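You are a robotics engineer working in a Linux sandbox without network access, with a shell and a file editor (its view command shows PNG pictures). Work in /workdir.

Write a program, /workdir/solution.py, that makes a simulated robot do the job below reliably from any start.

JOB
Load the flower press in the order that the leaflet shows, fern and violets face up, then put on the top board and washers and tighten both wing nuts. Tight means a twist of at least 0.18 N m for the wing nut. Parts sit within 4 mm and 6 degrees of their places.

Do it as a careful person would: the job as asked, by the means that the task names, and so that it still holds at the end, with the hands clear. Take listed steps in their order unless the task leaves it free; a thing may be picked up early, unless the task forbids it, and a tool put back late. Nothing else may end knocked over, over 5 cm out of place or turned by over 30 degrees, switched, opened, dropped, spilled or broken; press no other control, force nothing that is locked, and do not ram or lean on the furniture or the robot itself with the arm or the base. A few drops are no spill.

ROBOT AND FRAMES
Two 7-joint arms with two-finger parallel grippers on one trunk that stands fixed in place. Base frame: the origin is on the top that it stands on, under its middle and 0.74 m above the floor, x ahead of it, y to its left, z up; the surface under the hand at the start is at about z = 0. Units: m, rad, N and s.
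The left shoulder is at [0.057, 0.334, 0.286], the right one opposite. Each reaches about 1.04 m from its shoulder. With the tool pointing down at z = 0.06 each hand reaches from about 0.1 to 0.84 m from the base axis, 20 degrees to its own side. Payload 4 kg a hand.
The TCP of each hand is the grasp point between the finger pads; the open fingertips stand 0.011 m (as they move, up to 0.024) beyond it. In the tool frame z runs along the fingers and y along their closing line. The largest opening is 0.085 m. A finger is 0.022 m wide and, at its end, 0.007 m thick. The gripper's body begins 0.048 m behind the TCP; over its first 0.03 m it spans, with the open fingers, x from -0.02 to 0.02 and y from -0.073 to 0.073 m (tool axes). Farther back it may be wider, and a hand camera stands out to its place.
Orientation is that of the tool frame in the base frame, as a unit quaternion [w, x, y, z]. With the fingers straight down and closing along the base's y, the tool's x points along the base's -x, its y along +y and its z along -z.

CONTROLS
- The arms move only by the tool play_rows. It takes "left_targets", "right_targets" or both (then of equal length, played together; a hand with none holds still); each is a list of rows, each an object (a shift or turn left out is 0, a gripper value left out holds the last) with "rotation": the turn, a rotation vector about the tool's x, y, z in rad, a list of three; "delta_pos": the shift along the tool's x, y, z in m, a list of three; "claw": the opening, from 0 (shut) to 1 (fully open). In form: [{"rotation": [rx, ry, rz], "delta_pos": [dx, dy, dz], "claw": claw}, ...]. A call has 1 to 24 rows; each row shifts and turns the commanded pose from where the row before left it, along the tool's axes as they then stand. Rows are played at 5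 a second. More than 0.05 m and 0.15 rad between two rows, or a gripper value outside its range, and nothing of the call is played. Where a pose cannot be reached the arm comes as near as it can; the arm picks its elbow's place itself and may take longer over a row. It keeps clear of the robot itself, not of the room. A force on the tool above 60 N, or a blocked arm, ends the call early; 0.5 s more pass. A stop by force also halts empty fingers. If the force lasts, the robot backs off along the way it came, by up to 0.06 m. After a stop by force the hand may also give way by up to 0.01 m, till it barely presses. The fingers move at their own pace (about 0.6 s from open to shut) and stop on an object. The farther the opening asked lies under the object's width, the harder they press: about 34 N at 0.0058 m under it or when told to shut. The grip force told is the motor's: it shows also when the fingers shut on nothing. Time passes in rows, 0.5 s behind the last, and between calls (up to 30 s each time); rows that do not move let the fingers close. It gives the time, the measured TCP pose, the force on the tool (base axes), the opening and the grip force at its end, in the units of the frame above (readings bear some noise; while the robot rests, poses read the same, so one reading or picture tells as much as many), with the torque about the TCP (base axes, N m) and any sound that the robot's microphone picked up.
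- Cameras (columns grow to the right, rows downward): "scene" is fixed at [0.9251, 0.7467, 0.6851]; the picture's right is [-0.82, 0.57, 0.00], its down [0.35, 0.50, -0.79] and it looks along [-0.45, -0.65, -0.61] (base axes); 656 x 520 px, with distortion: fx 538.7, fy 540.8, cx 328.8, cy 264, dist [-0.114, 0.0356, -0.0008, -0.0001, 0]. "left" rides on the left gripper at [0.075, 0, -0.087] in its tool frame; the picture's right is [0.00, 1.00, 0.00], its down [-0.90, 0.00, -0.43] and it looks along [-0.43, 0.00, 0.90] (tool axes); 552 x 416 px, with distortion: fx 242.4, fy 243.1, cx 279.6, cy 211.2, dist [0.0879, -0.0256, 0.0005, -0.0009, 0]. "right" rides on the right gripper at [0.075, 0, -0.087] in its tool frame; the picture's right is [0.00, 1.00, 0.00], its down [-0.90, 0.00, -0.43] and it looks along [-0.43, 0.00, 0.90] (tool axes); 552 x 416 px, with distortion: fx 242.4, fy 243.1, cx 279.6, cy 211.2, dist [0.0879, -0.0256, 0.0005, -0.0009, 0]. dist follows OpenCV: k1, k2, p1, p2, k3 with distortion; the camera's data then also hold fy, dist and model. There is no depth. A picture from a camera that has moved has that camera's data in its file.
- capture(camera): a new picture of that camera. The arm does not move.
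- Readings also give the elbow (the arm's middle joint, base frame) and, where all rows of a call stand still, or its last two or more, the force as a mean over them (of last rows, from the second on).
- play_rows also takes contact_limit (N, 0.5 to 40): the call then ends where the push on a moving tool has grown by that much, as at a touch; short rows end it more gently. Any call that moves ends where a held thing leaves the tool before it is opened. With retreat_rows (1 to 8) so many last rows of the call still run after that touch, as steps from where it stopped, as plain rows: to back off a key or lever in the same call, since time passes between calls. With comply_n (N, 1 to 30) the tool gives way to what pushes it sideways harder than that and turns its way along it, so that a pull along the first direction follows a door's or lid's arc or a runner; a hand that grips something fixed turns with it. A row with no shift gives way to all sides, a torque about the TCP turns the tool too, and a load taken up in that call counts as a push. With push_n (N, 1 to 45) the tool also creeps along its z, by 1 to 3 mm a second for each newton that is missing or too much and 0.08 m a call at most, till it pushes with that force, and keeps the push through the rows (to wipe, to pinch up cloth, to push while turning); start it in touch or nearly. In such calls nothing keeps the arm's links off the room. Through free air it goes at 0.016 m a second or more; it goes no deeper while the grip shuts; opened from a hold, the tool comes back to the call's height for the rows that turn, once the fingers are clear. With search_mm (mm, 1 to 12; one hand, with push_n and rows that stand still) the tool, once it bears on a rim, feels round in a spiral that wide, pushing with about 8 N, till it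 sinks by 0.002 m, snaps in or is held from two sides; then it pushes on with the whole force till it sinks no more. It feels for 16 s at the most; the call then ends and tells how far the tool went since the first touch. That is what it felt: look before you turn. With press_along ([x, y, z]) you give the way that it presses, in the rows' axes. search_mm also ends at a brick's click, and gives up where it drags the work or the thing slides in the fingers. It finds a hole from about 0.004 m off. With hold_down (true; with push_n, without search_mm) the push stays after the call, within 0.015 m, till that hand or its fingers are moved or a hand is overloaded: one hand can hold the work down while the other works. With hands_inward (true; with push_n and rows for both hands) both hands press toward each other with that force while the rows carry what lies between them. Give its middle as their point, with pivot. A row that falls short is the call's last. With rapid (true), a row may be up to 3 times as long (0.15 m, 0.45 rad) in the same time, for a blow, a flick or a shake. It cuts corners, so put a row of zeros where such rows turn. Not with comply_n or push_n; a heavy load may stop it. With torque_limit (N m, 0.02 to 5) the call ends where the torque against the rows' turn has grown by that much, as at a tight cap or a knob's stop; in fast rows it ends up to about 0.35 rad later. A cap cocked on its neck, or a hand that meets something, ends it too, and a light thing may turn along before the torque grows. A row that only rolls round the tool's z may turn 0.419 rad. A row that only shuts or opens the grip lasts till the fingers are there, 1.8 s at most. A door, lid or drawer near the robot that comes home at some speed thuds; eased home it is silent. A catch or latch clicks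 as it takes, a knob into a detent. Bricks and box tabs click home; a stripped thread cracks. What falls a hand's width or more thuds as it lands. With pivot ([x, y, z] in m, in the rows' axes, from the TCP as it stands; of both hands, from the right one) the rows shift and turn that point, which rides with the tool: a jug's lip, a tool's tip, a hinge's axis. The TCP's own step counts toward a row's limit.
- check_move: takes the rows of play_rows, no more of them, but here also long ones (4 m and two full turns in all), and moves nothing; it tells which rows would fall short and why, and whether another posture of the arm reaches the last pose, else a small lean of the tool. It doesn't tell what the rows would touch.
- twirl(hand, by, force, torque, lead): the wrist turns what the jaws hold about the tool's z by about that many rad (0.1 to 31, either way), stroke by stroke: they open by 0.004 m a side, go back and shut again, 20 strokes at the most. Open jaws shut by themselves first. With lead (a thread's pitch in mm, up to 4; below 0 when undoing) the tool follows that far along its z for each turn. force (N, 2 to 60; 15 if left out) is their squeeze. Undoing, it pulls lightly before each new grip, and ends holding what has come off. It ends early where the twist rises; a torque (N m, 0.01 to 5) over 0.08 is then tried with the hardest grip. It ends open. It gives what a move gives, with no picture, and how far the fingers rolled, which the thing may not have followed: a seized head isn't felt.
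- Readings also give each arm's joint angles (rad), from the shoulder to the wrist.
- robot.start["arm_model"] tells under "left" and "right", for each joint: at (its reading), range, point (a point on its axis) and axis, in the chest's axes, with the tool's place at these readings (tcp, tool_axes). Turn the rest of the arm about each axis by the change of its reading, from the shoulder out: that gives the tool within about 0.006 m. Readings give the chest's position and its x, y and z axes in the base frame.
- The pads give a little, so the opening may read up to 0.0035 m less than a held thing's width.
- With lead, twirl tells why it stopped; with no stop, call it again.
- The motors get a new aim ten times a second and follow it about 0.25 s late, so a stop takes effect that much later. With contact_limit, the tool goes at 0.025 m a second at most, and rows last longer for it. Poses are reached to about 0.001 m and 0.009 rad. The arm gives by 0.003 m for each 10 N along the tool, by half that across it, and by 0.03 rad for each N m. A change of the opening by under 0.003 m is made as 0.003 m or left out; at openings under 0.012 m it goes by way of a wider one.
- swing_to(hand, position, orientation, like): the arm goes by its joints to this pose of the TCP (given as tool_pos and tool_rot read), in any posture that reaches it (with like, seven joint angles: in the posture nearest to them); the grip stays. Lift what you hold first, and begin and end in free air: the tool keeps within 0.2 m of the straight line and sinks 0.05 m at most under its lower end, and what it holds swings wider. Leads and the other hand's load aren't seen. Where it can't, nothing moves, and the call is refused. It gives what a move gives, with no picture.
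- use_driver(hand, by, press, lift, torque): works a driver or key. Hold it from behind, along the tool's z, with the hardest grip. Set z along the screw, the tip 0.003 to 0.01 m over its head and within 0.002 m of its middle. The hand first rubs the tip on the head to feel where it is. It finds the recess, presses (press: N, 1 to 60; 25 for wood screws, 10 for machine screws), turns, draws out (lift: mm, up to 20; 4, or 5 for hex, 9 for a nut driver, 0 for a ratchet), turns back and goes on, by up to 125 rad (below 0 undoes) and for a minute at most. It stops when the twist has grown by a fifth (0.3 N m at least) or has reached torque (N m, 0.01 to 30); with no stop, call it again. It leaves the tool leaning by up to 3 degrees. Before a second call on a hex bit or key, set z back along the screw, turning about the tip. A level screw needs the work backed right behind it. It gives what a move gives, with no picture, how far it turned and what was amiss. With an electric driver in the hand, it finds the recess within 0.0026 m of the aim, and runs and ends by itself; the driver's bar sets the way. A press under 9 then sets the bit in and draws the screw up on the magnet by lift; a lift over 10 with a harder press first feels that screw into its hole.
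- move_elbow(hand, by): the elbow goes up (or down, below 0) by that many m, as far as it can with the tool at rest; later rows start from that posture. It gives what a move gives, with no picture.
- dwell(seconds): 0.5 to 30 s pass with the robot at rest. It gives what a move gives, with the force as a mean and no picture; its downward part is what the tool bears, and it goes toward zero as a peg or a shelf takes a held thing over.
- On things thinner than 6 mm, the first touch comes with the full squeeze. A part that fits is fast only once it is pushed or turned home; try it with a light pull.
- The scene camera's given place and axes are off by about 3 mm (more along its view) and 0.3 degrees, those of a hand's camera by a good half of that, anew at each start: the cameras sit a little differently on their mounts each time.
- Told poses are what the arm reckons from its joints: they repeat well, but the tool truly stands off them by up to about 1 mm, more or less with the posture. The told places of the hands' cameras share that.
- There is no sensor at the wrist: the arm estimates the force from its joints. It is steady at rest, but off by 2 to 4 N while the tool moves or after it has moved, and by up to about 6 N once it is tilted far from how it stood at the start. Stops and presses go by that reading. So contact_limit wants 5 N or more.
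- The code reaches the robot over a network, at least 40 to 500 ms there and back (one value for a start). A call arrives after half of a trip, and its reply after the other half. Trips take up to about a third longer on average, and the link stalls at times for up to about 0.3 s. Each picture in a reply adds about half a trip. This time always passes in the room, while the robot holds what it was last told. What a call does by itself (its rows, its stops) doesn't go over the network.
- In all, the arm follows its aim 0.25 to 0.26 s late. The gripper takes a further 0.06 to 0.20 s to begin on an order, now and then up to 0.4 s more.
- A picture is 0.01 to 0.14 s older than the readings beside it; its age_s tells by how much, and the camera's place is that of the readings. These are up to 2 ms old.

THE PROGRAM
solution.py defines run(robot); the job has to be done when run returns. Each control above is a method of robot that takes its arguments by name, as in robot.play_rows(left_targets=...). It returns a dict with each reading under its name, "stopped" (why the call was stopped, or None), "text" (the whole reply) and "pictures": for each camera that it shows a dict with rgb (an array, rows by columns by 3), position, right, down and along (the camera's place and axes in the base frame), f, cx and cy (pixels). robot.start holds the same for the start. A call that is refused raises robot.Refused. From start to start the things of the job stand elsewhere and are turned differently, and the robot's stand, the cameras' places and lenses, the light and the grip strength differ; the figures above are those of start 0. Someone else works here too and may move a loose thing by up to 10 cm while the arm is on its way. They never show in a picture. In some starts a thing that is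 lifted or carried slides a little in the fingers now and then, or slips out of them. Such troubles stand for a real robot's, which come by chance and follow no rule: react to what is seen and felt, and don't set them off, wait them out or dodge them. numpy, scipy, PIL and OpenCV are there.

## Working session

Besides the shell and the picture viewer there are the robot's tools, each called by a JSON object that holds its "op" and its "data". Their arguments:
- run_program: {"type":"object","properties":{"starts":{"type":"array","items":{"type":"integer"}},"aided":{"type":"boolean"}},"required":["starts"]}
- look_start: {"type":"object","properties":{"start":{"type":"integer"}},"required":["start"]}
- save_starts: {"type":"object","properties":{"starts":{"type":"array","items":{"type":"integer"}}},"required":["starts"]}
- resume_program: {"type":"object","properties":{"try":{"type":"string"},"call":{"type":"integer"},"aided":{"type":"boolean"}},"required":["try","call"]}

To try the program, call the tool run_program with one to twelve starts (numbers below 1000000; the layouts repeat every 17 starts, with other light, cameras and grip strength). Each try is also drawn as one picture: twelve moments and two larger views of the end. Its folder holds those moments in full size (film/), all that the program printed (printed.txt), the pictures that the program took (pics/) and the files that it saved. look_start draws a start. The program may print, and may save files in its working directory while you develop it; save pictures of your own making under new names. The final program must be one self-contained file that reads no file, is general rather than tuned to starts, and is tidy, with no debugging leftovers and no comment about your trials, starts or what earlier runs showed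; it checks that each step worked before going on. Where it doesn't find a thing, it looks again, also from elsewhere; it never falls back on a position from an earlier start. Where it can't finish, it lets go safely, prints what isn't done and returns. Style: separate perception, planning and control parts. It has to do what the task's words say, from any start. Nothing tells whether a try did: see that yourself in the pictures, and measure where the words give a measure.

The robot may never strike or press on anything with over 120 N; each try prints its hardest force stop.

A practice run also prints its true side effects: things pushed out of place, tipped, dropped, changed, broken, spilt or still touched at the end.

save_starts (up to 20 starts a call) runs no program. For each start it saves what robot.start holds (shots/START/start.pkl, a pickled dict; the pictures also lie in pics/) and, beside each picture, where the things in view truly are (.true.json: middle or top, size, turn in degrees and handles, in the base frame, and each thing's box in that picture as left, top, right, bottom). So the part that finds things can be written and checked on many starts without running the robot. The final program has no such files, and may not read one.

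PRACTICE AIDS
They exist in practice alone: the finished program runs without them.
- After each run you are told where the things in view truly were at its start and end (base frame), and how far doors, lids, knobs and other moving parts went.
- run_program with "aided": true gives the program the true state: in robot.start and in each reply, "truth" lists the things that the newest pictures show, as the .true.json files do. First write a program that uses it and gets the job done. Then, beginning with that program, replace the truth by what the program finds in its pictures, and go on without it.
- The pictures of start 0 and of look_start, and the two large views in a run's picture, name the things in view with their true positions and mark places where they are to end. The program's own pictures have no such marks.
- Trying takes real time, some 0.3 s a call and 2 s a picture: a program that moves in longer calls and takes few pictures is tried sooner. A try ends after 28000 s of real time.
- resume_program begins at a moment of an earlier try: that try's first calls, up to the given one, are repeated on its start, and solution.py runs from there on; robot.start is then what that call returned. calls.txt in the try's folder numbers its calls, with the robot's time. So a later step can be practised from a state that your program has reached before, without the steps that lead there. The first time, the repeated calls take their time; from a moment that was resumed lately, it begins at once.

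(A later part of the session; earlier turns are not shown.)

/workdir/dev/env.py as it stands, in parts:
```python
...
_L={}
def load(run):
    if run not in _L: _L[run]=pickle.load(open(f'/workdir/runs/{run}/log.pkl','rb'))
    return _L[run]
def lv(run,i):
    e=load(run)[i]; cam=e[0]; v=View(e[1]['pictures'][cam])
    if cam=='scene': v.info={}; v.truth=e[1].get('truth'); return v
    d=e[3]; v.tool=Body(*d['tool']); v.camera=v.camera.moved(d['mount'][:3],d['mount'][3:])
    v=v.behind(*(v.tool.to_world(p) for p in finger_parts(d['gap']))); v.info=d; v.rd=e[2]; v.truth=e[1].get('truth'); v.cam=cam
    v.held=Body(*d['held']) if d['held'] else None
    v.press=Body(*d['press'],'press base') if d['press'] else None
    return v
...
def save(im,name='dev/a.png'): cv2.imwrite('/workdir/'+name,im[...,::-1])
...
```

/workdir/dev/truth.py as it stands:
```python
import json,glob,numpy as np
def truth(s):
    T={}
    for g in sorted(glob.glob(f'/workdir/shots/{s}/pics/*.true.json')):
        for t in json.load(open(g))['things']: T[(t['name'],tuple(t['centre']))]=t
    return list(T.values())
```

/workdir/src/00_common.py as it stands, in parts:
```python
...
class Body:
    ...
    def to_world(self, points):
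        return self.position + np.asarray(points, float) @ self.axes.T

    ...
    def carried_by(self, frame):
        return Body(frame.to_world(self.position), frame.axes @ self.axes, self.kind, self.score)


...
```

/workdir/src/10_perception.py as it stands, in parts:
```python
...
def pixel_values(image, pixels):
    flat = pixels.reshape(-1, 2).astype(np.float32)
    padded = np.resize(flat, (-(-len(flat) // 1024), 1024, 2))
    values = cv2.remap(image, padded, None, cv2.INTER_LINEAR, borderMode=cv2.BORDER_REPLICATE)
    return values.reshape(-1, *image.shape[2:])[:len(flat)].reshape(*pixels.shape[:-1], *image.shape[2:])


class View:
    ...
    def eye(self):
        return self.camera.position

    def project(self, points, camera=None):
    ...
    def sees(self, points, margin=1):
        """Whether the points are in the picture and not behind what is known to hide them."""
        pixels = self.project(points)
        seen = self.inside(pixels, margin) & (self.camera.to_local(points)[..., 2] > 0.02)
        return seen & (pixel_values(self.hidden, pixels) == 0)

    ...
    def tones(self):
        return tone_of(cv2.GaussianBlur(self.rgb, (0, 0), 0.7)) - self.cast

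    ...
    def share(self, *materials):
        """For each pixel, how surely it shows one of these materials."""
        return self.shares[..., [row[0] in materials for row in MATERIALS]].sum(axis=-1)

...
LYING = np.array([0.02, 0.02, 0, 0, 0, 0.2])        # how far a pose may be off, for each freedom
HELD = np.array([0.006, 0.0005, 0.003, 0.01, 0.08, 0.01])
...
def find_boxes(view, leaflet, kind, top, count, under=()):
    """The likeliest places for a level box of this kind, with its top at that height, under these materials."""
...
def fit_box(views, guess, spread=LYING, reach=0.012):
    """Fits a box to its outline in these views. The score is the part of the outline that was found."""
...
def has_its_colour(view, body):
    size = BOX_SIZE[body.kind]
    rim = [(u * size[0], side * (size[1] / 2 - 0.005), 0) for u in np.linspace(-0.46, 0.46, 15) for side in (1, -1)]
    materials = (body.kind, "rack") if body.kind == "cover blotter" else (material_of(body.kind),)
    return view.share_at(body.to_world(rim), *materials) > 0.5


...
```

View /workdir/dev/a.png

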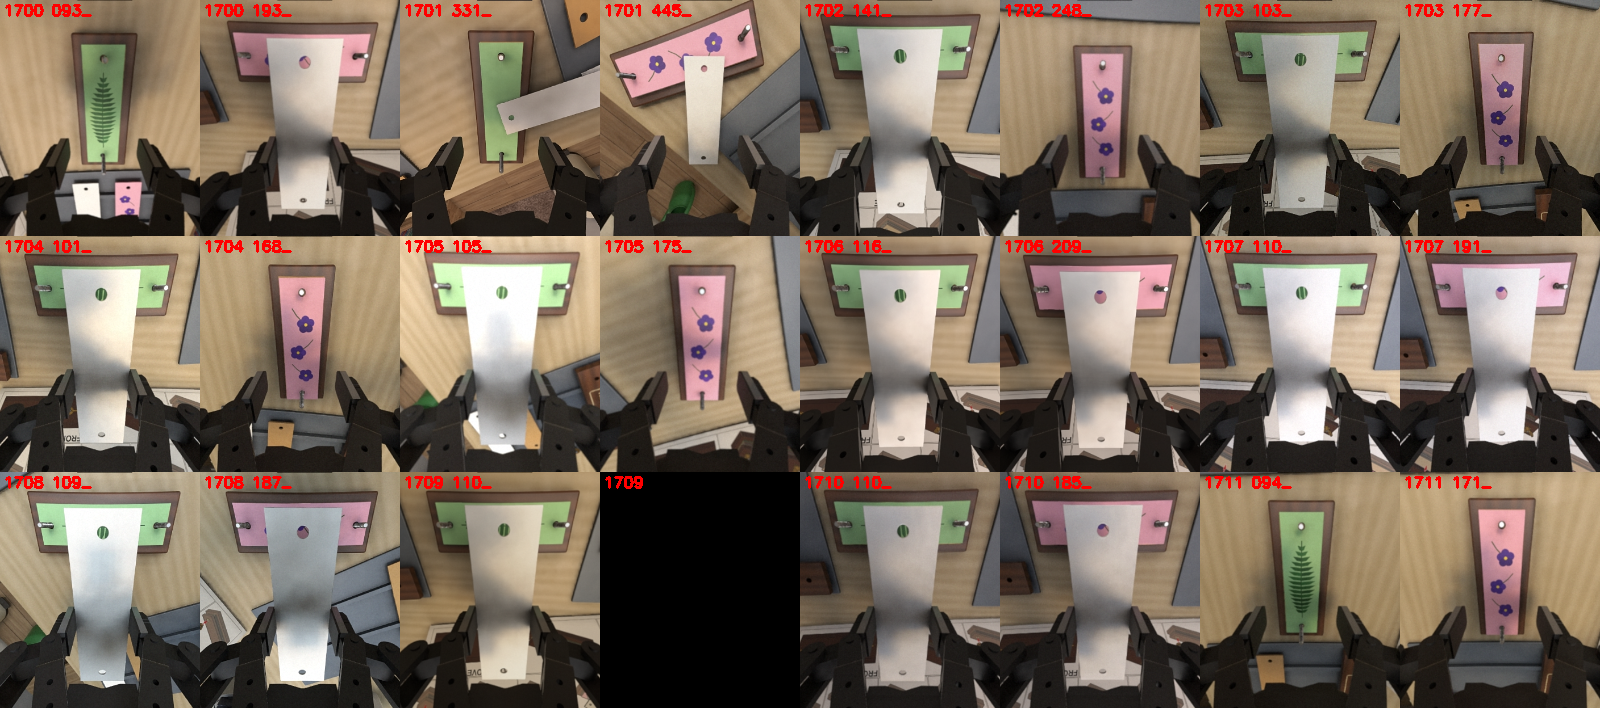

